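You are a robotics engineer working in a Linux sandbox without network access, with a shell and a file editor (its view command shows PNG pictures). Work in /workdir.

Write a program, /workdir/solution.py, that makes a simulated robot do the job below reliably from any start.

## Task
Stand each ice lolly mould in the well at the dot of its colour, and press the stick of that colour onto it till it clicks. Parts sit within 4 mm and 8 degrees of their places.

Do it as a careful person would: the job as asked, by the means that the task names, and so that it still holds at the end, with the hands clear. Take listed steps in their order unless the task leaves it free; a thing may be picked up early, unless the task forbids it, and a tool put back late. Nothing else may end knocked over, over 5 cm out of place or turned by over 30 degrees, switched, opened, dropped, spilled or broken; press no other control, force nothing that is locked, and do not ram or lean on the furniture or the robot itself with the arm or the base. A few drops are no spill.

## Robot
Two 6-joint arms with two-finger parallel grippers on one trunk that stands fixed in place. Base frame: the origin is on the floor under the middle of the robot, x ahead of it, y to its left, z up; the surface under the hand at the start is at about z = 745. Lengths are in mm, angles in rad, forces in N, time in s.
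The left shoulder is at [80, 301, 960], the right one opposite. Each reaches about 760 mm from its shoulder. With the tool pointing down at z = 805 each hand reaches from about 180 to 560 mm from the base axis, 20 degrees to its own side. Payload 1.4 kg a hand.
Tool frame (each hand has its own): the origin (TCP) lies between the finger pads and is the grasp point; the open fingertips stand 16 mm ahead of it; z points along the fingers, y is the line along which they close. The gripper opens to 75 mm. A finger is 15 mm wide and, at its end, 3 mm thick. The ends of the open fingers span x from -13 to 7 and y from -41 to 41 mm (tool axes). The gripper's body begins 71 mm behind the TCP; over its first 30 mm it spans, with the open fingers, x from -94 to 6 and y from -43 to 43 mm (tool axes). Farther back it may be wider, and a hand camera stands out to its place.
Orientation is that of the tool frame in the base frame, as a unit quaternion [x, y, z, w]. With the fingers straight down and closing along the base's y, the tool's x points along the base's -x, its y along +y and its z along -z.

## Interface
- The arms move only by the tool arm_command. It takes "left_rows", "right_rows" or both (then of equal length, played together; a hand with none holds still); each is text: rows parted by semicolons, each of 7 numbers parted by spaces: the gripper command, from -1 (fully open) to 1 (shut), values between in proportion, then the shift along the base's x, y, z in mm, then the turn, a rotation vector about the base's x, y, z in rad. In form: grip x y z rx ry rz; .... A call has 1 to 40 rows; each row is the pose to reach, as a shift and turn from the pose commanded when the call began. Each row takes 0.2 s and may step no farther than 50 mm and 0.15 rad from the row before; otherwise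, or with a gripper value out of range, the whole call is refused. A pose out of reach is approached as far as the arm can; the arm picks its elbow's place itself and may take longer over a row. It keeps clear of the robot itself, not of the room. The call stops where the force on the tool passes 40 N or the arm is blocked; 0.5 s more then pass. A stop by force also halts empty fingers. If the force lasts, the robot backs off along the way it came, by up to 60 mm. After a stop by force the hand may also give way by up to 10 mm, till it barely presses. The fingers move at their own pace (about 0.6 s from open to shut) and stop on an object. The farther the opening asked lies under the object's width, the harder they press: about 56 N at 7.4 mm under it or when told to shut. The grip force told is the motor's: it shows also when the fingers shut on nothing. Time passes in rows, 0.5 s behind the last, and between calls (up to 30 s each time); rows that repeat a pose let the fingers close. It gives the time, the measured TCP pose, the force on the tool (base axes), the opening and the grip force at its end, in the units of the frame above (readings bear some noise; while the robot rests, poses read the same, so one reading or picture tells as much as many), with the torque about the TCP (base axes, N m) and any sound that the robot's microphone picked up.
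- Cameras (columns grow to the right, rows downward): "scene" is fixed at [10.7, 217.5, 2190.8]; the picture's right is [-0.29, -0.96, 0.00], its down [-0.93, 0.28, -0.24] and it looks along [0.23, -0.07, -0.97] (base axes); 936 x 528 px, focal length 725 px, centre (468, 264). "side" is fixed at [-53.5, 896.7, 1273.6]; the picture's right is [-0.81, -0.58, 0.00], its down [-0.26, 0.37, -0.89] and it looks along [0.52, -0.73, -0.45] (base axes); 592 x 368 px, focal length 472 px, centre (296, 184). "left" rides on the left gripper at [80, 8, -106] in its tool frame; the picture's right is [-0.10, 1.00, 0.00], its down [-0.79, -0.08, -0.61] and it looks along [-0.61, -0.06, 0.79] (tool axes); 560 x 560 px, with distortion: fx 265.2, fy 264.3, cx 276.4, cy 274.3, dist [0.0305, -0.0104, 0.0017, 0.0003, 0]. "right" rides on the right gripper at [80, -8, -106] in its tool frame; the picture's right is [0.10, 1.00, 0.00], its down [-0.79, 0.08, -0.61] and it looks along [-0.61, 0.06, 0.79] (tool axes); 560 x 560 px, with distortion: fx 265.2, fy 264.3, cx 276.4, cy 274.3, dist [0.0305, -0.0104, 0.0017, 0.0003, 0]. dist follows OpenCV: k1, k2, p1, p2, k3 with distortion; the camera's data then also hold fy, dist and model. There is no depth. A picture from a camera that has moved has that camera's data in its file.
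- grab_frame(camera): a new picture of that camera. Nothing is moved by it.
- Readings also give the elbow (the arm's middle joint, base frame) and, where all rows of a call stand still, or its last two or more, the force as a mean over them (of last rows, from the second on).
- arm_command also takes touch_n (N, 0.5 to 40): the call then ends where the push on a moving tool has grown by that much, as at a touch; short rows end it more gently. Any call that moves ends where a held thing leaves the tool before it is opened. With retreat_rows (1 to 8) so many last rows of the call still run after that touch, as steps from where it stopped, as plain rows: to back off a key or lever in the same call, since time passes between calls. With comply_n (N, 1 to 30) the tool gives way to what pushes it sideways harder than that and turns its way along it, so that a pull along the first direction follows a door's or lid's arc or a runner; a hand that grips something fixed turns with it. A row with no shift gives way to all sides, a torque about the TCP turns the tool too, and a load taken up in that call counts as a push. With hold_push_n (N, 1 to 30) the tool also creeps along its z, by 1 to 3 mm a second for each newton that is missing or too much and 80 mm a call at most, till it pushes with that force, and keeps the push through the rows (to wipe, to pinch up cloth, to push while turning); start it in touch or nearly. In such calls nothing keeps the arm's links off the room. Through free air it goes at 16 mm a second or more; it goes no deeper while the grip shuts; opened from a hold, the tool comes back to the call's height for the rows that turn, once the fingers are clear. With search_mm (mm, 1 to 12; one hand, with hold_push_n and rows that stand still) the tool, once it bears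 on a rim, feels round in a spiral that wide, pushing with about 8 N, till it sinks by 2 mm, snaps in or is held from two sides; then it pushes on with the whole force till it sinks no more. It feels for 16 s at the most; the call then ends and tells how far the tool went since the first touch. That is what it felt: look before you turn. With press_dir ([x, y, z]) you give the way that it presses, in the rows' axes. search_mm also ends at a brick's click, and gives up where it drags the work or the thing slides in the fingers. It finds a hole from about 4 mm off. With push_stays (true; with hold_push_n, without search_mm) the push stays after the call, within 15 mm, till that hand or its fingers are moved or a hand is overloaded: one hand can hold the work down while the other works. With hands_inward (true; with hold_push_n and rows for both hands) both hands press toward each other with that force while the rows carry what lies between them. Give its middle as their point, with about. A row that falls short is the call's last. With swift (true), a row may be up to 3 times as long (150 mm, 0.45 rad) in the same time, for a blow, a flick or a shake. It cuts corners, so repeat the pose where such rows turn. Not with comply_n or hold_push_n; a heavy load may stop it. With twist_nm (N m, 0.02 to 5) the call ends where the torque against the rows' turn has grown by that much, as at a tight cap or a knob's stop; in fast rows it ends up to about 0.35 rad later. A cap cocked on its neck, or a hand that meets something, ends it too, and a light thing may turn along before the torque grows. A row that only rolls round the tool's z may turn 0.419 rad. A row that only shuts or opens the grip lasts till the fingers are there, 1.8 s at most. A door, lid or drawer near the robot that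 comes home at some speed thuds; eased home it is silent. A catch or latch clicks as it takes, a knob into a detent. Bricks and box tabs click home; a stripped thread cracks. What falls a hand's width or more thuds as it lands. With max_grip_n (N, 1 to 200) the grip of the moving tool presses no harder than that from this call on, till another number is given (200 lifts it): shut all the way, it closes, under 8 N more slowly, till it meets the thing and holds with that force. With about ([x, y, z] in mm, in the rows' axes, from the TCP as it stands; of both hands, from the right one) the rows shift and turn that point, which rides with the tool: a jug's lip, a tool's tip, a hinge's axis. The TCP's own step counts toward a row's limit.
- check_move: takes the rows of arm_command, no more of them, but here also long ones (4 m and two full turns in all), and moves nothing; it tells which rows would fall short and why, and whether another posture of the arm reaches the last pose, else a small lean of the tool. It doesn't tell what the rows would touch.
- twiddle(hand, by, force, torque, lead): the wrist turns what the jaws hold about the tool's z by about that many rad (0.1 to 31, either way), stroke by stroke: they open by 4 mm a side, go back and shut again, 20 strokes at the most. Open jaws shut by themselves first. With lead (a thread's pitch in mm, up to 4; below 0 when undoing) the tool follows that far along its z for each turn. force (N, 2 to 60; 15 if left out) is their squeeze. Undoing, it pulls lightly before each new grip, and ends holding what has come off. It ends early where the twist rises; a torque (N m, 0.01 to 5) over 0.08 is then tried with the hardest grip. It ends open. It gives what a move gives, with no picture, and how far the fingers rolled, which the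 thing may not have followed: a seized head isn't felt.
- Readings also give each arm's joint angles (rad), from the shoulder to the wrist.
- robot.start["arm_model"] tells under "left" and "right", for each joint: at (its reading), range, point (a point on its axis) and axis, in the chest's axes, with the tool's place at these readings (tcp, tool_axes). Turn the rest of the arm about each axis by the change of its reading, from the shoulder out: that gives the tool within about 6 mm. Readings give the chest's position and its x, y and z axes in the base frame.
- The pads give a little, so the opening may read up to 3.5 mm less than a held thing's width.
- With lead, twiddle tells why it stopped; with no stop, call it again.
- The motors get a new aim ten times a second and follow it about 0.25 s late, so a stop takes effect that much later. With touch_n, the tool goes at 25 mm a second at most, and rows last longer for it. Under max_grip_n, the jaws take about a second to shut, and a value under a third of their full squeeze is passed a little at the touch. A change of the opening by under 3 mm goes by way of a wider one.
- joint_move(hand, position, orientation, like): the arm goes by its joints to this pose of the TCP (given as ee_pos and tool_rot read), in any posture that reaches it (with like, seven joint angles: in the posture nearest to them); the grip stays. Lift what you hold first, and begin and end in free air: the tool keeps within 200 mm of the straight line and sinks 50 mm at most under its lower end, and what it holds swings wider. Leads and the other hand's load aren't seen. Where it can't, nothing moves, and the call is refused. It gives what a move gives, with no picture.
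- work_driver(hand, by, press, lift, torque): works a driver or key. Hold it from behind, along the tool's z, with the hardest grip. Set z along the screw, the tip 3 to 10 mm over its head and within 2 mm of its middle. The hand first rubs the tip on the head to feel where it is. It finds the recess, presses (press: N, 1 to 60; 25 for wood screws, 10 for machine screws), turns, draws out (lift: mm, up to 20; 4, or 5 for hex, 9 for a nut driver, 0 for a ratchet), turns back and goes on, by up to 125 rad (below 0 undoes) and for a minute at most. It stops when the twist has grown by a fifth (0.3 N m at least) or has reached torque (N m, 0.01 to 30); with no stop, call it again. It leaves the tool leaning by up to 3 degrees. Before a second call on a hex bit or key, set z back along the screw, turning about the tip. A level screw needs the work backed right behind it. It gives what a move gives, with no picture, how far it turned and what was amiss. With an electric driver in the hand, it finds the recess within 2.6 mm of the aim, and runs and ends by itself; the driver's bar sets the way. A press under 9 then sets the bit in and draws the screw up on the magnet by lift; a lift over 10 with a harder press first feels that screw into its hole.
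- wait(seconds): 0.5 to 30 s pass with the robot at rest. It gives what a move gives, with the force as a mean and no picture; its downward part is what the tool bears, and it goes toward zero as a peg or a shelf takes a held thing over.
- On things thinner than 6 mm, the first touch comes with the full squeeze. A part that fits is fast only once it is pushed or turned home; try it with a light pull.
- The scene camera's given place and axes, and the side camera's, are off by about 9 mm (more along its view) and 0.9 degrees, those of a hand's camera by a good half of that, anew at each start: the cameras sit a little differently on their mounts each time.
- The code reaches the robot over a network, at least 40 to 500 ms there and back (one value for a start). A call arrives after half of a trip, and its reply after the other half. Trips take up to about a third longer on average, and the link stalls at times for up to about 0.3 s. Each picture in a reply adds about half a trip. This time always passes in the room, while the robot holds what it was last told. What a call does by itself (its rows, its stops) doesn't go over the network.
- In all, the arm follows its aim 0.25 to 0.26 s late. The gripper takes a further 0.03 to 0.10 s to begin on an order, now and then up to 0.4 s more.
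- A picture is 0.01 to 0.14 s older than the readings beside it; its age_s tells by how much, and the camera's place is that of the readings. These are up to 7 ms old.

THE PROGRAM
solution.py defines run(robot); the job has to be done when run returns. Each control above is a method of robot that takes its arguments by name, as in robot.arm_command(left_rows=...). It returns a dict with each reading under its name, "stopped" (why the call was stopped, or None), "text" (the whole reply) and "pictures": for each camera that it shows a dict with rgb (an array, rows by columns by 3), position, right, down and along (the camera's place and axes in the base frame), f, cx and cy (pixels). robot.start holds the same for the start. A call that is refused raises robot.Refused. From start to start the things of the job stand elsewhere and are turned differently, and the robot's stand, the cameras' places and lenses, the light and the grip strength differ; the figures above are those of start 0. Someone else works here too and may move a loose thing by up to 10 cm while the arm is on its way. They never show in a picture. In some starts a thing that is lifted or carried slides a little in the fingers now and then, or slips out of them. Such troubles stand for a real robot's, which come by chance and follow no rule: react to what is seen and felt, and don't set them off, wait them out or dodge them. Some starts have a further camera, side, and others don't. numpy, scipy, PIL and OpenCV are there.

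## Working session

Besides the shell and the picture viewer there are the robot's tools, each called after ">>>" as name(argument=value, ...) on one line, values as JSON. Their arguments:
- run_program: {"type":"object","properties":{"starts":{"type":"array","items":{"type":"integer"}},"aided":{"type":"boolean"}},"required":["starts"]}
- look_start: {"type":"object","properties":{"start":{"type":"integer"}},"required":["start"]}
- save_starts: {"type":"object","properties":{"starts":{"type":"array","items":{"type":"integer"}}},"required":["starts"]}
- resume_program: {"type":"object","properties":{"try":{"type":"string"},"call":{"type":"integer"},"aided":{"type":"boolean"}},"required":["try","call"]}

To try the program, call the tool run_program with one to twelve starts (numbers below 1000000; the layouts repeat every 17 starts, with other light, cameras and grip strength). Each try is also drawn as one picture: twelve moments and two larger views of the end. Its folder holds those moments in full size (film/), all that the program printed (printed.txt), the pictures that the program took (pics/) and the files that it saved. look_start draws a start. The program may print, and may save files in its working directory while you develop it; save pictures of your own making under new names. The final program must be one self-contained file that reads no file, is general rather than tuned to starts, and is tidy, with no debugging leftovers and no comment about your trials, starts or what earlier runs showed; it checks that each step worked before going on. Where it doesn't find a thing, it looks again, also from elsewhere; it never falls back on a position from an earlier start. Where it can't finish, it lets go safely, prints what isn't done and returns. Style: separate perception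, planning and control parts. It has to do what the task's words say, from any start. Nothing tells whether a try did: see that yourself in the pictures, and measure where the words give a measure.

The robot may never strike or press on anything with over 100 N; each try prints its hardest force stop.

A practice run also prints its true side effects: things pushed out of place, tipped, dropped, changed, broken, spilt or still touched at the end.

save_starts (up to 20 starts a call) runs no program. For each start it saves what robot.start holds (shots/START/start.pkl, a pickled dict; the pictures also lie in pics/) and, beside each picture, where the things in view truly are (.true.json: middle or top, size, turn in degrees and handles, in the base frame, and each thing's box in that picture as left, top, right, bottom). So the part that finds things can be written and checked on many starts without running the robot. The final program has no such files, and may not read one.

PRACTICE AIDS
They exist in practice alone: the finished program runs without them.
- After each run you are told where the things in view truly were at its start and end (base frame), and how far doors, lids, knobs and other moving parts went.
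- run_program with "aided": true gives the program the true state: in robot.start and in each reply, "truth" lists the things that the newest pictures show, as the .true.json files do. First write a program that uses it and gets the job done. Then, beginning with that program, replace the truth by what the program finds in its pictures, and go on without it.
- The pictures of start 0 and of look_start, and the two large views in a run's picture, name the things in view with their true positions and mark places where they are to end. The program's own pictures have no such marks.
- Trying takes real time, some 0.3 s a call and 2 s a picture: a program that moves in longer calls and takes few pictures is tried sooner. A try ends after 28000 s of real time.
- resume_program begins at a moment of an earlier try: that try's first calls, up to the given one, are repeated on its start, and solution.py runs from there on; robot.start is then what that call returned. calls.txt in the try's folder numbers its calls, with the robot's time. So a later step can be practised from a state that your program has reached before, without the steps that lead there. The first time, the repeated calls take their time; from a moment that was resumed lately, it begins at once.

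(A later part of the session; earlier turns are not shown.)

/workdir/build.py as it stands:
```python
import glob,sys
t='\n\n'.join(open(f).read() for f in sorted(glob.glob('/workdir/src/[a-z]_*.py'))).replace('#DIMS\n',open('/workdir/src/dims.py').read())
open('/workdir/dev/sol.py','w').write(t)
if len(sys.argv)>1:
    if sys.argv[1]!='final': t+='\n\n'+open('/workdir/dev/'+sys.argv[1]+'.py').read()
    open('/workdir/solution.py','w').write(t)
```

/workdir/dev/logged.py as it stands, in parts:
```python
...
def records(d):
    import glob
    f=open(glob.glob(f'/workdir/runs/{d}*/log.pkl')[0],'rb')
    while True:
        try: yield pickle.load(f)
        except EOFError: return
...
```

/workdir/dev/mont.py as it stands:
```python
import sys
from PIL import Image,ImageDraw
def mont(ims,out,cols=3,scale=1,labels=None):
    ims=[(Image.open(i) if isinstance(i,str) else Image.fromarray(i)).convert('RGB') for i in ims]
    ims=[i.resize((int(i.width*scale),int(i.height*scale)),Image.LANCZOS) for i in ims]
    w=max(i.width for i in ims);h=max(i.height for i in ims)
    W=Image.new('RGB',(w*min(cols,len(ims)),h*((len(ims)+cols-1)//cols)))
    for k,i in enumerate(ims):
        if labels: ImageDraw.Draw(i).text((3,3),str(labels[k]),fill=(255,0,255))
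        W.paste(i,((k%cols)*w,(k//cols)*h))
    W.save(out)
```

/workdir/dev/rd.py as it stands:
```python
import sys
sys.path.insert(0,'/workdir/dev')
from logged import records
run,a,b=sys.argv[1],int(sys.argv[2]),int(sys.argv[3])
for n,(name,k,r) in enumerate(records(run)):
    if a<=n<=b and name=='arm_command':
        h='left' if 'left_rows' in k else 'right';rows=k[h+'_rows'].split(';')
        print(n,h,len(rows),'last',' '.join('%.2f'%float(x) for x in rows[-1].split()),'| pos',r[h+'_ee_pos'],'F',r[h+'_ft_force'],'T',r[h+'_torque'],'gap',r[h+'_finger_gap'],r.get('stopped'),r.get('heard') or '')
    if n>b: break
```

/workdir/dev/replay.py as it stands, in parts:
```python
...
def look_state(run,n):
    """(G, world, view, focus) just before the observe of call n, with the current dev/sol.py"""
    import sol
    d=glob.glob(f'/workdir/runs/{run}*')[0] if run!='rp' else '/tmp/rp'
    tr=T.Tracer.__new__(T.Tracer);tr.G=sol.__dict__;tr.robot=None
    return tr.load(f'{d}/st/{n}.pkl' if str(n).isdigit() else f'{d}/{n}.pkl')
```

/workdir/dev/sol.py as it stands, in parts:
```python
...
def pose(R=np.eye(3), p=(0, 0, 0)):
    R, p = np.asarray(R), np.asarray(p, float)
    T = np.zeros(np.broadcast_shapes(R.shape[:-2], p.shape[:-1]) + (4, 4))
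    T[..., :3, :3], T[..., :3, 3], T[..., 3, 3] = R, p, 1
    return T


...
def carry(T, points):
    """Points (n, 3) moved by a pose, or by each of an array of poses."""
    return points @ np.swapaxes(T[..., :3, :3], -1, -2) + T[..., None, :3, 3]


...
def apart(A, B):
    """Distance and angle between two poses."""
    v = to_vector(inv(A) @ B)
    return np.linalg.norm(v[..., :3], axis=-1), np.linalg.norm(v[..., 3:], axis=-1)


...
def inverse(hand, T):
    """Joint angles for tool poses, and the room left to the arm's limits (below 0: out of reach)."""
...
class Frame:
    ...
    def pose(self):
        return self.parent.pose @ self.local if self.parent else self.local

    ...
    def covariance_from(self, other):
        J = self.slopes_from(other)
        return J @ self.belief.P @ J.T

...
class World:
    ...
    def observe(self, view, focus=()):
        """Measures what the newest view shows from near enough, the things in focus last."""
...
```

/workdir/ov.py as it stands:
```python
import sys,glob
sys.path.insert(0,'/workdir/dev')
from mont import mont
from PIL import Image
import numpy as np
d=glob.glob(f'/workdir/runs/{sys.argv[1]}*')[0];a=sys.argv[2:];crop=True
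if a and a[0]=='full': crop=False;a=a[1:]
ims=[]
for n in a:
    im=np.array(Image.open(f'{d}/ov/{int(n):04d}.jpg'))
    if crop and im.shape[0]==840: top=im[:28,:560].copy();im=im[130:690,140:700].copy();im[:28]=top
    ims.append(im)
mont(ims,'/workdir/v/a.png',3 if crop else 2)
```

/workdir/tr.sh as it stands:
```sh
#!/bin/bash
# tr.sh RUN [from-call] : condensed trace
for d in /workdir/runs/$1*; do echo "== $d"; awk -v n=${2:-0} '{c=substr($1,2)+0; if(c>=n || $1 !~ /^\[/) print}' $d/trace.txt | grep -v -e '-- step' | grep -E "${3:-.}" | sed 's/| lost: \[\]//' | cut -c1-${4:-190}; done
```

```bash
cd /workdir; export OMP_NUM_THREADS=1 OPENBLAS_NUM_THREADS=1; python3 build.py; cat > dev/rel.py <<'E'
"""rel.py RUN n.. : belief vs truth for the focus things after a look"""
import sys
sys.path.insert(0,'/workdir/dev')
import numpy as np,sol
from replay import look_state
from logged import records
np.set_printoptions(precision=1,suppress=True,linewidth=200)
run=sys.argv[1];ns=[int(x) for x in sys.argv[2:]]
T={}
for n,(name,k,r) in enumerate(records(run)):
    if n in ns: T[n]={t['name']:t for t in r.get('truth') or []}
    if n>=max(ns): break
for n in ns:
    w,v,focus=look_state(run,n);seen=w.observe(v,focus)
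    print(n,v.camera,'cam',v.pose[:3,3],'look',v.pose[:3,2].round(2))
    for t in focus:
        tt=[x for nm,x in T[n].items() if t.kind in nm and (not t.colour or t.colour in nm) and 'tray' not in nm and 'rack' not in nm]
        c=sol.carry(t.pose,np.array([[0,0,-9. if t.kind=='stick' else 36 if t.kind=='mould' else 18]]))[0]
        print('  ',t,seen[t],c,'z',t.pose[:3,2].round(3)*100,'yaw %.1f'%np.degrees(np.arctan2(t.pose[1,0],t.pose[0,0])),[{k:x for k,x in x.items() if k not in('box','name','size')} for x in tt[:1]])
    if len(focus)==2:
        C=focus[1].covariance_from(focus[0]);print('   rel sd',np.sqrt(np.diag(C))[:3],np.degrees(np.sqrt(np.diag(C))[3:]))
E
python3 dev/rel.py 019_start6 38 40 51 62 70 110
```

```text
38 left cam [480.   80.  945.2] look [ 0.7  0.7 -0.3]
   blue mould True [580.5 175.8 875.5] z [  0.5   0.  100. ] yaw 135.3 [{'centre': [569.0, 175.0, 875.0], 'yaw': -42.0, 'tilt': 1, 'foot_top_z': [839.0, 912.0]}]
   stand True [514.6 243.3 762.7] z [  0.1   0.  100. ] yaw -43.3 [{'centre': [506.0, 244.0, 763.0], 'yaw': -44.0, 'tilt': 0, 'foot_top_z': [745.0, 781.0]}]
   rel sd [0.7 1.9 0.6] [0.4 0.3 1.1]
40 left cam [480.7  80.6 896.1] look [ 0.7  0.7 -0.3]
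   stand True [514.6 243.  762.7] z [  0.1   0.1 100. ] yaw -43.4 [{'centre': [506.0, 244.0, 763.0], 'yaw': -44.0, 'tilt': 0, 'foot_top_z': [745.0, 781.0]}]
   blue mould True [579.6 177.9 826.5] z [  0.1   0.3 100. ] yaw 136.2 [{'centre': [568.0, 176.0, 827.0], 'yaw': -41.0, 'tilt': 1, 'foot_top_z': [790.0, 863.0]}]
   rel sd [0.4 0.5 0.4] [0.3 0.3 0.9]
51 left cam [484.4  79.5 899.4] look [ 0.7  0.7 -0.3]
   stand True [514.7 242.9 762.7] z [  0.1   0.1 100. ] yaw -43.4 [{'centre': [506.0, 244.0, 763.0], 'yaw': -44.0, 'tilt': 0, 'foot_top_z': [745.0, 781.0]}]
   blue mould True [582.  178.1 830.2] z [  0.4   0.9 100. ] yaw 136.6 [{'centre': [570.0, 178.0, 831.0], 'yaw': -40.0, 'tilt': 1, 'foot_top_z': [795.0, 867.0]}]
   rel sd [0.3 0.4 0.4] [0.3 0.2 0.8]
62 left cam [486.   81.2 898.5] look [ 0.7  0.7 -0.3]
   stand True [514.9 242.9 762.7] z [  0.1   0.2 100. ] yaw -43.5 [{'centre': [506.0, 244.0, 763.0], 'yaw': -44.0, 'tilt': 0, 'foot_top_z': [745.0, 781.0]}]
   blue mould True [583.8 180.2 830.7] z [ -0.7   0.3 100. ] yaw 136.5 [{'centre': [571.0, 178.0, 832.0], 'yaw': -40.0, 'tilt': 2, 'foot_top_z': [795.0, 869.0]}]
   rel sd [0.3 0.4 0.4] [0.3 0.2 0.7]
70 left cam [485.2  78.  898.9] look [ 0.7  0.7 -0.3]
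   stand True [514.9 242.9 762.7] z [  0.2   0.2 100. ] yaw -43.5 [{'centre': [506.0, 244.0, 763.0], 'yaw': -44.0, 'tilt': 0, 'foot_top_z': [745.0, 781.0]}]
   blue mould True [582.6 176.7 830.8] z [ -0.5   0.3 100. ] yaw 136.4 [{'centre': [570.0, 176.0, 832.0], 'yaw': -40.0, 'tilt': 3, 'foot_top_z': [795.0, 869.0]}]
   rel sd [0.3 0.4 0.3] [0.3 0.2 0.6]
110 left cam [484.4  80.7 893.7] look [ 0.7  0.7 -0.3]
   stand True [515.1 242.8 762.7] z [  0.2   0.3 100. ] yaw -43.5 [{'centre': [506.0, 244.0, 763.0], 'yaw': -44.0, 'tilt': 0, 'foot_top_z': [745.0, 781.0]}]
   blue mould True [579.8 179.6 824.5] z [  0.7   0.  100. ] yaw 136.4 [{'centre': [566.0, 177.0, 827.0], 'yaw': -40.0, 'tilt': 8, 'foot_top_z': [789.0, 866.0]}]
   rel sd [0.3 0.4 0.3] [0.2 0.1 0.5]
```

```bash
cd /workdir; ./tr.sh 019_start1 0 . 200 | sed -n '10,110p' | grep -v "isn't seen" | cut -c1-170; python3 - <<'E'
import sys
sys.path.insert(0,'/workdir/dev')
from logged import records
for run in ('019_start0','019_start1','019_start6','019_start7'):
  last={}
  for n,(name,k,r) in enumerate(records(run)):
    for t in r.get('truth') or []:
        if t['name'] in last and max(abs(a-b) for a,b in zip(t['centre'],last[t['name']][1]))>3 and ('lolly m' not in t['name'] and 'lolly sti' not in t['name'] or n<25 or 'blue' not in t['name'] and run[-1] in '67'): print(run,t['name'],last[t['name']],n,t['centre'],t['yaw'])
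        last[t['name']]=(n,t['centre'],t['yaw'])
E
```

```text
[21 t45 r63]   look right  
[22 t51 r119] SURVEY rm1.22 om1.22 ym1.20 gm1.18 bm1.07 rs1.14 os1.17 ys1.19 gs1.20 bs1.14[]
[22 t51 r133] PICK red mould left h0 ah4 mis5/0 sp22 c0.9 total 1.9 least 1.5 tooltilt 15 at [536. 518. 784.] tilt 0 true [537.0, 520.0, 785.0] tilt 0
[24 t85 r162]   look left red mould:True 4.1mm 0.7d 
[24 t85 r162]   adjusted h0 ah4 mis5/1 sp22 c0.7
[26 t87 r166]   look left red mould:True 0.8mm 0.2d 
[27 t90 r168]   settle 1.1->1.1 in 0
[28 t91 r171]   took gap 25.8 of 27.0 F [-0.3  0.4  2.5]
[30 t95 r181]   look left red mould:True 3.0mm 3.2d 
[30 t95 r181] SEAT red mould left tooltilt 17
[32 t99 r192]   look left red mould:True 0.4mm 0.3d; stand:True 0.8mm 0.1d 
[34 t102 r199]   look left stand:True 0.6mm 0.0d; red mould:True 0.0mm 0.2d 
[39 t109 r213]   settle 2.6->0.6 in 5
[44 t116 r227]   look left stand:True 0.6mm 0.1d; red mould:True 1.0mm 1.2d 
[44 t116 r227]   HOME red mould [0.4 0.1 1.2] true [454.0, 293.0, 791.0] tilt 0
[44 t116 r235] PICK red stick left h1 ah8 mis12/-7 sp17 c6.6 total 7.2 least 1.5 tooltilt 33 at [417. -55. 765.] tilt 93 true [420.0, -50.0, 764.0] tilt 93
[47 t133 r253]   look left red stick:True 3.2mm 5.5d 
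[47 t133 r254]   adjusted h1 ah7 mis10/-8 sp17 c2.6
[49 t135 r258]   look left red stick:True 1.7mm 1.5d 
[50 t137 r260]   settle 3.2->1.3 in 1
[52 t139 r263]   look left red stick:True 1.2mm 0.7d 
[54 t142 r265]   settle 2.0->0.8 in 2
[55 t143 r267]   took gap 22.6 of 24.0 F [0.4 0.1 0.5]
[56 t143 r269]   look left red stick:True 4.9mm 8.8d 
[58 t148 r278]   look left red stick:True 0.8mm 1.1d 
[58 t148 r278] SEAT red stick left tooltilt 61
[61 t156 r292]   look left red stick:True 0.2mm 0.7d; red mould:None 0.6mm 0.1d 
[63 t164 r305]   look right red mould:True 4.3mm 0.4d 
[63 t164 r305] SEAT red stick left tooltilt 61
[64 t164 r307]   look left red stick:True 0.1mm 0.2d; red mould:None 0.2mm 0.0d 
[64 t164 r308] SEAT red stick left tooltilt 61
[65 t164 r310]   look left red stick:True 0.0mm 0.1d; red mould:None 0.1mm 0.0d 
[65 t164 r310] SEAT red stick left tooltilt 61
[66 t164 r312]   look left red stick:True 0.0mm 0.1d; red mould:None 0.1mm 0.0d 
[66 t164 r312] SEAT red stick left tooltilt 61
[67 t164 r314]   look left red stick:True 0.0mm 0.1d; red mould:None 0.1mm 0.0d 
[67 t164 r314] SEAT red stick left tooltilt 61
[68 t164 r316]   look left red stick:True 0.0mm 0.1d; red mould:None 0.0mm 0.0d 
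[68 t164 r316] SEAT red stick left tooltilt 61
[69 t164 r318]   look left red stick:True 0.0mm 0.1d; red mould:None 0.1mm 0.0d 
[69 t164 r319] SEAT red stick left tooltilt 61
[70 t164 r320]   look left red stick:True 0.0mm 0.1d; red mould:None 0.0mm 0.0d 
[70 t164 r320] SEAT red stick left tooltilt 61
[71 t164 r322]   look left red stick:True 0.0mm 0.1d; red mould:None 0.0mm 0.0d 
[71 t164 r323] LAY red stick at [377.5 162.  760.5]
[74 t183 r341]   look left red stick:True 0.0mm 0.1d 
[78 t189 r348]   look left red stick:True 9.8mm 28.6d 
[78 t189 r348] SEARCH red mould
[80 t194 r354]   look scene  
[81 t194 r356]   look side  
[84 t201 r364]   look left red mould:True 0.7mm 1.0d 
[87 t210 r374]   look left red mould:True 1.9mm 0.1d 
[87 t210 r375]   found red mould 1.16 at [453. 291. 791.] tilt 1 true [454.0, 293.0, 791.0] tilt 0
[87 t210 r381] PICK red mould left h0 ah0 mis0/0 sp18 c0.4 total 1.5 least 1.5 tooltilt 6 at [453. 291. 791.] tilt 1 true [454.0, 293.0, 791.0] tilt 0
[89 t221 r389]   look left red mould:True 1.8mm 0.4d 
[89 t221 r389]   adjusted h0 ah0 mis0/0 sp18 c0.3
[91 t224 r393]   look left red mould:True 0.6mm 0.1d 
[92 t226 r394]   settle 1.3->1.3 in 0
[93 t228 r396]   took gap 24.9 of 27.0 F [-1.5 -1.1  1.9]
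[95 t235 r408]   look left red mould:True 1.2mm 0.9d 
[95 t235 r408] SEAT red mould left tooltilt 7
[97 t237 r413]   look left red mould:True 0.5mm 0.3d; stand:True 1.3mm 0.2d 
[99 t240 r419]   look left stand:True 1.2mm 0.2d; red mould:True 0.1mm 0.1d 
[100 t242 r421]   settle 3.4->1.0 in 1
[104 t248 r431]   look left stand:True 0.8mm 0.1d; red mould:True 1.1mm 0.9d 
[104 t248 r431]   HOME red mould [ 0.3 -0.   0.8] true [450.0, 272.0, 791.0] tilt 0
[105 t252 r434] END cpu 66.552812937 ['orange mould', 'yellow mould', 'green mould', 'blue mould', 'red stick', 'orange stick', 'yellow stick', 'green stick', 'blue stick
019_start1 white lolly stand (93, [513.0, 223.0, 763.0], -50.0) 94 [482.0, 240.0, 763.0] -46.0
```

```bash
cd /workdir; ./tr.sh 019_start0 22 . 200 | cut -c1-170; ./tr.sh 019_start7 117 . 200 | cut -c1-170 | head -40
```

```text
== /workdir/runs/019_start0
[22 t55 r126] SURVEY rm1.16 om1.02 ym1.22 gm1.06 bm1.04 rs1.16 os1.20 ys1.20 gs1.17 bs1.17[]
[22 t55 r137] PICK green mould left h0 ah3 mis1/-0 sp17 c0.5 total 1.1 least 1.5 tooltilt 12 at [372. 322. 782.] tilt 1 true [379.0, 318.0, 781.0] tilt 0
[24 t88 r166]   look left green mould:True 1.5mm 1.0d 
[24 t88 r167]   adjusted h0 ah3 mis1/-0 sp17 c0.3
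[26 t91 r171]   look left green mould:True 0.2mm 0.2d 
[27 t94 r174]   settle 0.5->0.5 in 0
[28 t96 r176]   took gap 25.2 of 27.0 F [ 0.1 -0.1  3.2]
[30 t98 r184]   look left green mould:True 1.4mm 3.2d 
[30 t98 r184] SEAT green mould left tooltilt 11
[32 t102 r193]   look left green mould:True 0.2mm 0.1d; stand:True 1.3mm 0.1d 
[34 t106 r199]   look left stand:True 0.4mm 0.0d; green mould:True 0.1mm 0.1d 
[39 t113 r213]   settle 4.0->1.6 in 5
[44 t121 r228]   look left stand:True 0.5mm 0.1d; green mould:True 1.0mm 2.4d 
[44 t121 r228]   HOME green mould [0.6 0.1 2.5] true [531.0, 181.0, 791.0] tilt 0
[44 t121 r234] PICK green stick right h5 ah3 mis-1/-0 sp16 c5.4 total 6.3 least 1.5 tooltilt 5 at [330. -20. 761.] tilt 106 true [336.0, -22.0, 762.0] tilt 106
[47 t135 r249]   look right green stick:True 6.0mm 1.3d 
[47 t135 r249]   adjusted h5 ah3 mis-1/-0 sp16 c0.9
[49 t138 r253]   look right green stick:True 0.8mm 0.2d 
[51 t141 r257]   settle 4.5->0.4 in 2
[53 t143 r261]   look right green stick:True 0.5mm 0.3d 
[53 t143 r261]   settle 1.3->1.3 in 0
[54 t145 r263]   took gap 11.1 of 11.9 F [ 0.2 -0.4  2.2]
[55 t145 r265]   look right green stick:True 0.7mm 1.1d 
[57 t150 r274]   look right green stick:True 0.4mm 0.3d 
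[57 t150 r274] HANDOVER green stick from right h0 ah4 mis-0/0 sp20 c0.5 cost 3.9
[60 t160 r291]   look left green stick:True 2.8mm 3.0d 
[62 t163 r297]   look left green stick:True 1.3mm 0.4d 
[63 t166 r301]   settle 0.3->0.3 in 0
[64 t167 r302]   took gap 10.9 of 10.6 F [-0.4 -0.2  0.4]
[69 t178 r320]   look left green stick:True 0.7mm 0.8d 
[69 t178 r320] SEAT green stick left tooltilt 18
[71 t183 r328]   look left green stick:True 0.7mm 0.1d; green mould:True 1.0mm 0.3d 
[73 t186 r333]   look left green stick:True 0.2mm 0.1d; green mould:True 0.7mm 0.2d 
[77 t193 r342]   settle 2.2->2.4 in 3
[78 t194 r344]    push -0 F [ 1.3 -0.2  3.1] off [ 1.3 23.9  0.5]
[79 t196 r348]    push 2 F [ 0.3 -1.   7.3] off [ 1.1 22.4  0.7]
[80 t198 r351]    push 4 F [-0.5 -0.4  6.9] off [ 0.7 16.5  0.7]
[81 t200 r354]    push 5 F [0.1 0.8 6.7] off [ 0.6 12.4  0.6]
[82 t202 r357]    push 8 F [-0.5 -0.4  6.7] off [0.6 2.3 0.2]
[83 t204 r361]   !! None snap
[83 t204 r361]    push 11 F [-1.3 -0.3  8.4] off [ 1.  -2.5  0.4]
[87 t209 r369]   look left green mould:True 0.3mm 0.2d; green stick:True 0.5mm 1.1d 
[87 t209 r369]   HOME green stick [0.1 0.1 0.9] true [531.0, 181.0, 819.0] tilt 1
[88 t216 r373] END cpu 51.297394541 ['red mould', 'orange mould', 'yellow mould', 'blue mould', 'red stick', 'orange stick', 'yellow stick', 'blue stick']
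== /workdir/runs/019_start7
[117 t291 r478]   look left blue mould:True 2.7mm 2.8d 
[117 t291 r479]   found blue mould 1.15 at [558. 204. 791.] tilt 0 true [560.0, 205.0, 791.0] tilt 0
[117 t291 r485] PICK blue mould left h0 ah2 mis-3/-1 sp18 c1.5 total 2.5 least 1.5 tooltilt 15 at [558. 204. 791.] tilt 0 true [560.0, 205.0, 791.0] tilt 0
[121 t310 r500]   look left blue mould:True 3.8mm 6.6d 
[121 t310 r500]   adjusted h0 ah2 mis-2/-1 sp18 c0.7
[123 t314 r505]   look left blue mould:True 2.1mm 1.0d 
[125 t321 r510] TROUBLE the fingers don't get round the blue mould
[125 t321 r510] SEARCH blue mould
[128 t329 r519]   look scene  
[129 t329 r521]   look side  | lost: ['orange mould']
[133 t342 r534]   look left blue mould:True 1.9mm 1.6d | lost: ['blue stick']
[136 t354 r547]   look left blue mould:True 4.5mm 2.2d 
[136 t354 r550]   found blue mould 1.15 at [557. 203. 791.] tilt 1 true [560.0, 205.0, 791.0] tilt 0
[136 t354 r555] PICK blue mould left h0 ah4 mis2/0 sp17 c1.5 total 2.5 least 1.5 tooltilt 26 at [557. 203. 791.] tilt 1 true [560.0, 205.0, 791.0] tilt 0
[138 t365 r565]   look left blue mould:True 4.6mm 1.1d 
[138 t365 r565]   adjusted h0 ah4 mis2/0 sp17 c0.7
[140 t369 r570]   look left blue mould:True 1.6mm 0.1d | lost: ['orange mould']
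[142 t376 r576] TROUBLE the fingers don't get round the blue mould
[142 t376 r576] SEARCH blue mould
[144 t381 r581]   look scene  | lost: ['blue stick']
[145 t381 r583]   look side  | lost: ['orange mould']
[148 t390 r593]   look left blue mould:True 1.2mm 1.3d | lost: ['blue stick']
[150 t398 r602]   look left blue mould:True 1.2mm 1.0d 
[150 t398 r608]   found blue mould 1.10 at [557. 204. 790.] tilt 0 true [560.0, 205.0, 791.0] tilt 0
[150 t398 r613] PICK blue mould left h1 ah4 mis-1/-0 sp17 c2.6 total 3.5 least 1.5 tooltilt 21 at [557. 204. 790.] tilt 0 true [560.0, 205.0, 791.0] tilt 0
[153 t417 r628]   look left blue mould:True 0.7mm 1.1d 
[153 t417 r628]   adjusted h1 ah4 mis-1/0 sp17 c0.7
[155 t421 r633]   look left blue mould:True 0.2mm 0.2d 
[158 t426 r637]   settle 67.1->34.6 in 3
[160 t429 r641]   look left blue mould:True 0.8mm 0.2d 
[161 t432 r644] TROUBLE the fingers don't get round the blue mould
[161 t432 r644] SEARCH blue mould
[163 t437 r649]   look scene  
[164 t437 r651]   look side  | lost: ['orange mould']
[167 t445 r660]   look left blue mould:True 0.1mm 0.3d 
[169 t452 r668]   look left blue mould:True 1.0mm 0.6d 
[169 t452 r669]   found blue mould 1.21 at [557. 204. 790.] tilt 0 true [560.0, 205.0, 791.0] tilt 0
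[169 t452 r674] PICK blue mould left h0 ah6 mis14/-2 sp25 c2.6 total 3.5 least 1.5 tooltilt 19 at [557. 204. 790.] tilt 0 true [560.0, 205.0, 791.0] tilt 0
[171 t463 r684]   look left blue mould:True 3.0mm 2.2d 
```

```bash
cd /workdir; python3 dev/rd.py 019_start7 118 127;  python3 dev/rd.py 019_start7 150 161; python3 ov.py 019_start7 full 121 123 153 155
```

```text
118 left 24 last -0.19 -62.26 3.85 17.67 0.33 -0.21 -1.87 | pos [477.4, 317.0, 877.9] F [-1.7, -0.6, -0.8] T [0.01, -0.01, 0.03] gap 44.6 None 
119 left 21 last -0.19 52.74 -58.57 38.31 0.37 0.14 -1.93 | pos [530.2, 259.5, 917.3] F [0.6, 0.2, 0.3] T [-0.03, 0.01, 0.02] gap 44.6 None 
120 left 4 last -0.19 9.89 4.65 -41.08 0.02 0.02 -0.10 | pos [543.3, 262.4, 883.7] F [-0.4, -0.8, 0.3] T [-0.04, 0.03, -0.03] gap 44.6 None 
122 left 11 last -0.19 3.61 3.24 -26.43 -0.03 -0.05 0.09 | pos [547.0, 266.8, 855.5] F [-0.8, -0.8, 0.9] T [-0.03, 0.01, 0.02] gap 44.6 None 
124 left 17 last -0.19 5.58 8.69 -24.67 -0.02 0.02 0.01 | pos [553.3, 272.8, 831.2] F [-0.2, -1.1, 0.4] T [0.03, 0.0, -0.02] gap 44.6 None 
125 left 10 last -0.19 -12.46 51.72 81.60 -0.06 -0.02 0.26 | pos [536.1, 330.3, 894.9] F [-0.9, 0.7, -0.3] T [0.01, -0.01, -0.02] gap 44.6 None 
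126 left 20 last -0.19 -236.23 271.45 93.25 -0.27 -0.22 1.89 | pos [303.0, 599.4, 995.5] F [1.1, 0.8, 0.9] T [0.01, 0.03, -0.02] gap 44.6 None 
127 left 12 last -0.19 -126.11 3.67 25.47 -0.05 -0.16 0.94 | pos [177.1, 603.7, 1021.7] F [0.9, -0.2, 0.8] T [0.03, 0.0, -0.02] gap 44.6 None 
151 left 25 last -0.53 -9.67 -18.63 1.25 0.47 -0.30 -1.90 | pos [520.3, 286.7, 878.7] F [-2.3, 0.1, -0.6] T [0.02, 0.01, 0.01] gap 58.0 None 
152 left 5 last -0.53 10.33 -7.79 1.42 0.08 -0.06 -0.30 | pos [531.7, 279.0, 880.9] F [-0.9, 0.1, 0.3] T [-0.01, -0.03, -0.01] gap 58.0 None 
154 left 12 last -0.53 11.96 -5.18 -27.57 0.01 -0.03 0.00 | pos [545.8, 271.7, 859.2] F [0.4, 0.4, 0.2] T [-0.02, 0.02, -0.01] gap 58.0 None 
156 left 3 last -0.53 -11.45 -9.49 -29.99 0.06 0.03 -0.06 | pos [535.7, 261.8, 830.4] F [-0.1, 0.1, 1.0] T [-0.04, 0.02, -0.01] gap 58.0 None 
157 left 3 last -0.53 25.74 -18.45 50.85 0.02 -0.16 -0.06 | pos [554.8, 243.0, 862.9] F [-0.3, 0.2, -0.7] T [0.03, 0.07, 0.02] gap 58.0 None 
158 left 3 last -0.53 -7.83 -11.21 -10.42 0.06 0.04 -0.05 | pos [550.0, 232.7, 862.5] F [-3.3, 1.6, -0.2] T [-0.04, -0.01, 0.03] gap 58.0 None 
159 left 14 last -0.53 1.62 33.86 -34.84 -0.14 0.10 0.19 | pos [549.4, 267.3, 830.3] F [-1.0, 0.8, -0.2] T [0.0, 0.01, -0.02] gap 58.0 None 
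161 left 10 last -0.53 -26.59 82.01 73.64 -0.14 0.03 0.22 | pos [522.6, 346.1, 890.9] F [0.0, -0.6, -1.2] T [0.02, 0.03, 0.04] gap 58.0 None 
```

View /workdir/v/a.png

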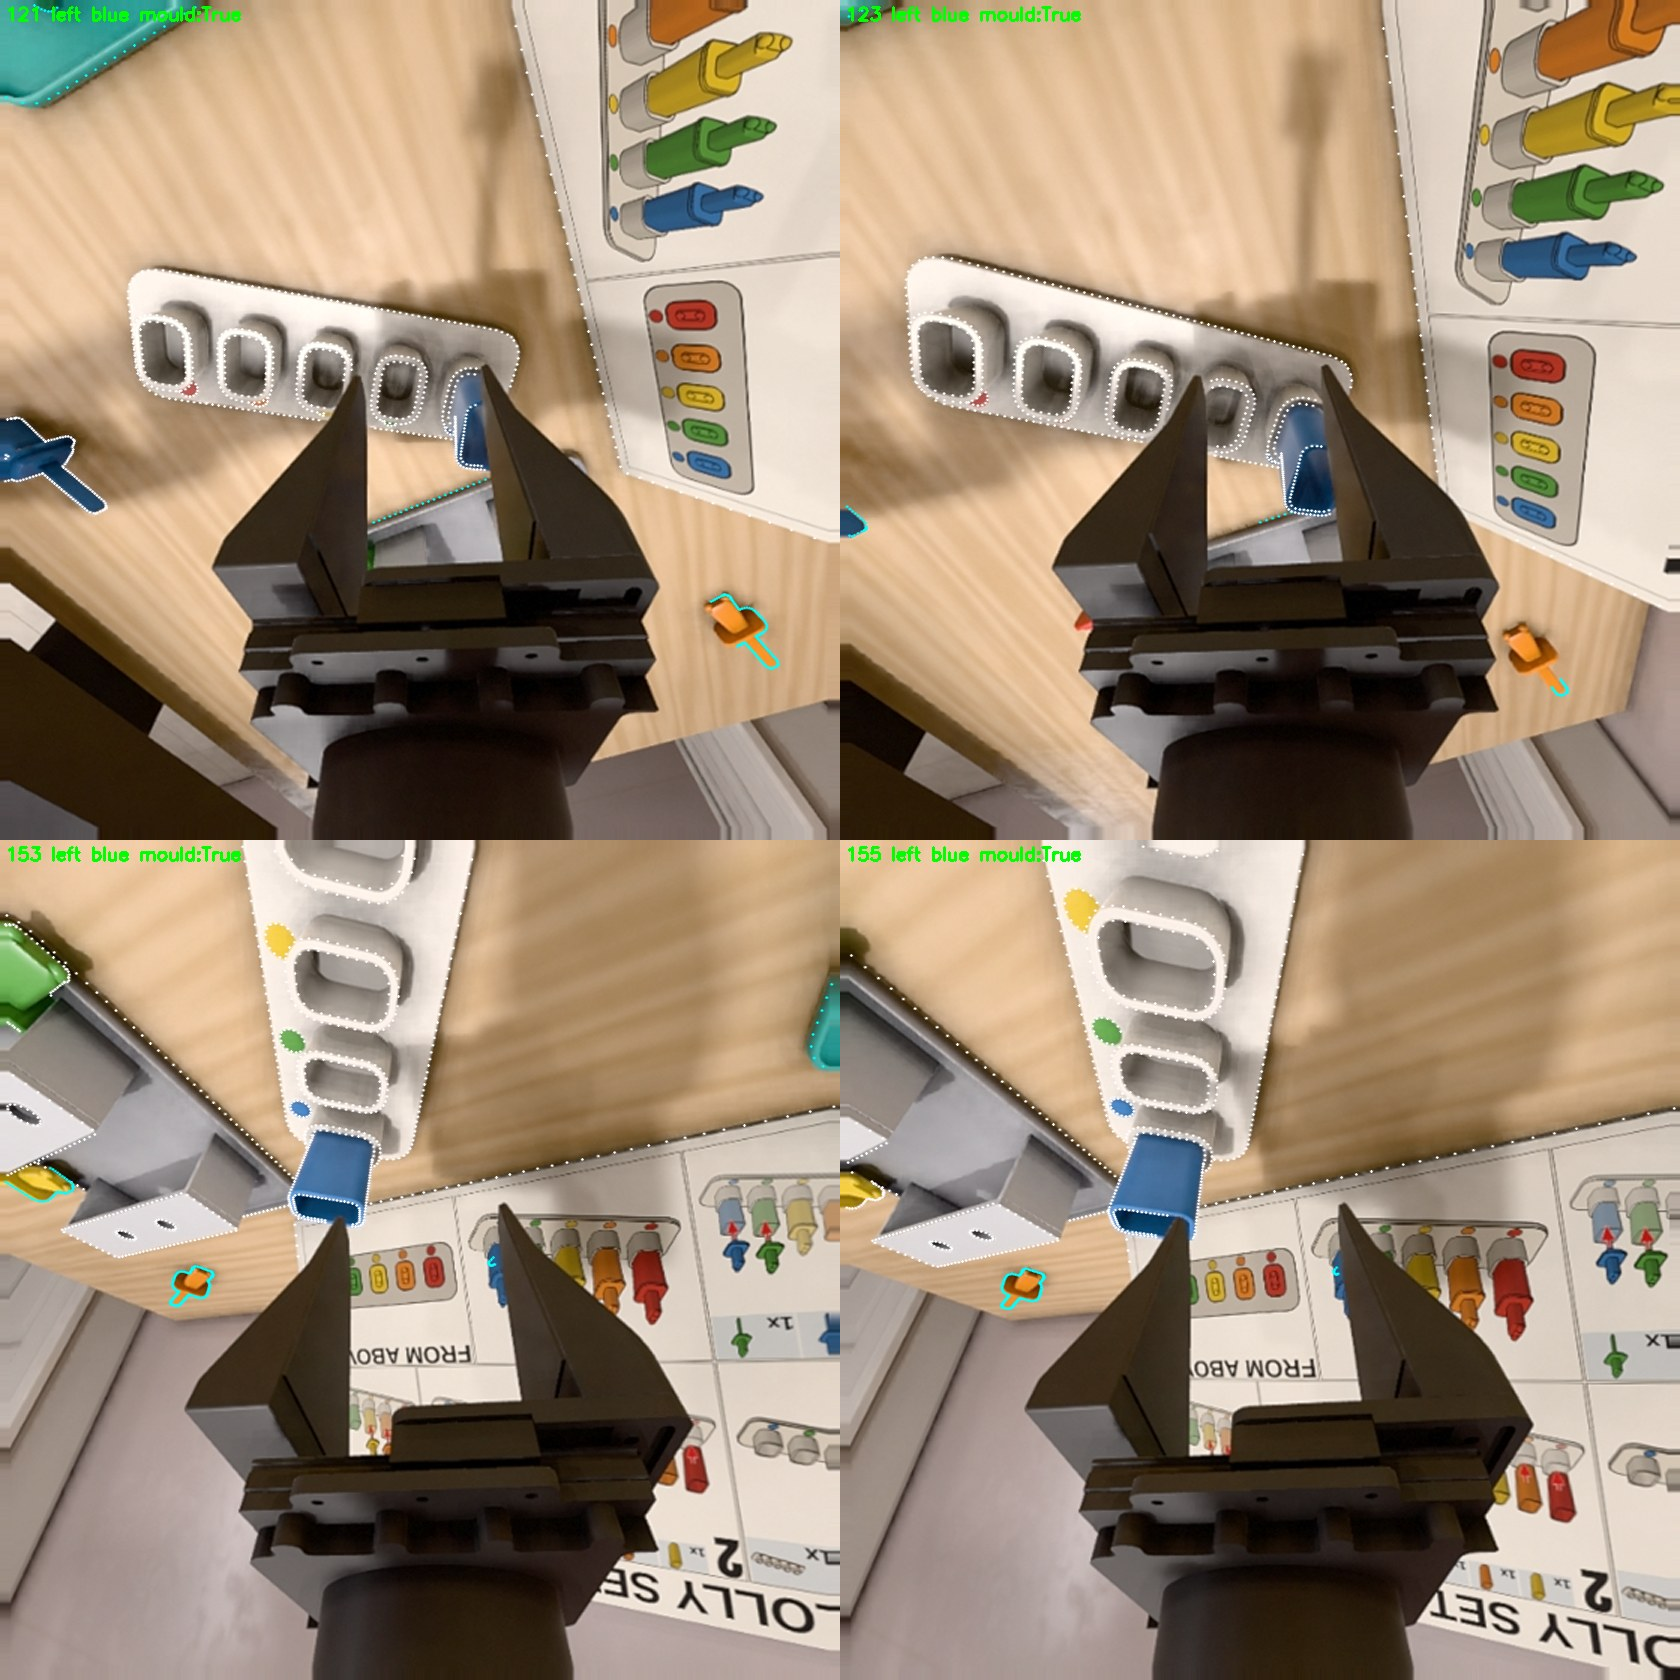

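```bash
cd /workdir; cat > dev/sync.py <<'E'
import sys
sys.path.insert(0,'/workdir/dev')
from logged import records
import numpy as np,sol
from scipy.spatial.transform import Rotation as R
np.set_printoptions(precision=2,suppress=True,linewidth=200)
run=sys.argv[1];cmd={};shown=0;prev={}
def rd(r,h): return sol.pose(R.from_quat(r[h+'_tool_rot']).as_matrix(),r[h+'_ee_pos'])
for n,(name,k,r) in enumerate(records(run)):
    if n==0: cmd={h:rd(r,h) for h in sol.HANDS}
    if name!='arm_command': continue
    h='left' if 'left_rows' in k else 'right';rows=np.array([[float(x) for x in row.split()] for row in k[h+'_rows'].split(';')])
    Ts=np.array([sol.pose(R.from_rotvec(v[4:]).as_matrix()@cmd[h][:3,:3],cmd[h][:3,3]+v[1:4]) for v in rows]);cmd[h]=Ts[-1]
    if r['stopped']: cmd[h]=rd(r,h)
    d=sol.apart(cmd[h],rd(r,h))[0]
    if d>25 and prev.get(h,0)<25 and abs(r[h+'_ft_force'][2])<3 and shown<4:
        shown+=1;print(n,h,'off %.0f'%d,cmd[h][:3,3],r[h+'_ee_pos'],sol.inverse(h,cmd[h]),sol.inverse(h,rd(r,h))[0],'minroom',sol.inverse(h,Ts)[1].min());print(r['text'][:700]);print({k:v for k,v in r.items() if 'ee_pos' in k})
    prev[h]=d
E
python3 dev/sync.py 019_start7; for s in 0 1 6; do python3 dev/sync.py 019_start$s; done
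```

```text
86 left off 82 [558.48 201.16 956.96] [554.6, 280.0, 978.1] (array([-0.43,  0.88, -0.74, -0.21,  0.51, -1.71]), np.float64(0.1740040834491219)) [-0.28  0.8  -0.68 -0.22  0.51 -1.58] minroom 0.1740040834491219
time_s: 227.6
left_ee_pos: [554.6, 280.0, 978.1]
left_tool_rot: [0.767, 0.588, 0.232, -0.112]
left_ft_force: [0.6, 5.0, -0.5]
left_torque: [-0.05, 0.04, 0.16]
left_finger_gap: 11.0
left_grip_force: 60.2
left_joint angles: [0.284, 0.798, 0.0, 0.894, 1.346, 2.082, -1.576]
left_elbow: [263.2, 238.1, 1144.1]
left hand out of reach, approached as far as the arm can: row 13 (row 13: the arm would meet the other arm; short by 24.0 mm and 0.105 rad)
right_ee_pos: [506.5, 138.6, 889.2]
right_tool_rot: [-0.124, 0.907, 0.268, 0.301]
right_ft_force: [-1.7, -3.8, -0.1]
right_torque: [0.53, -0.21, 0.02]
right_finger_gap: 74.7
right_grip_force: 0.0
right_joint angles: [0.716, 0.911, 0.0, 1.07, 0.337, 1.464
{'left_ee_pos': [554.6, 280.0, 978.1], 'right_ee_pos': [506.5, 138.6, 889.2]}
```

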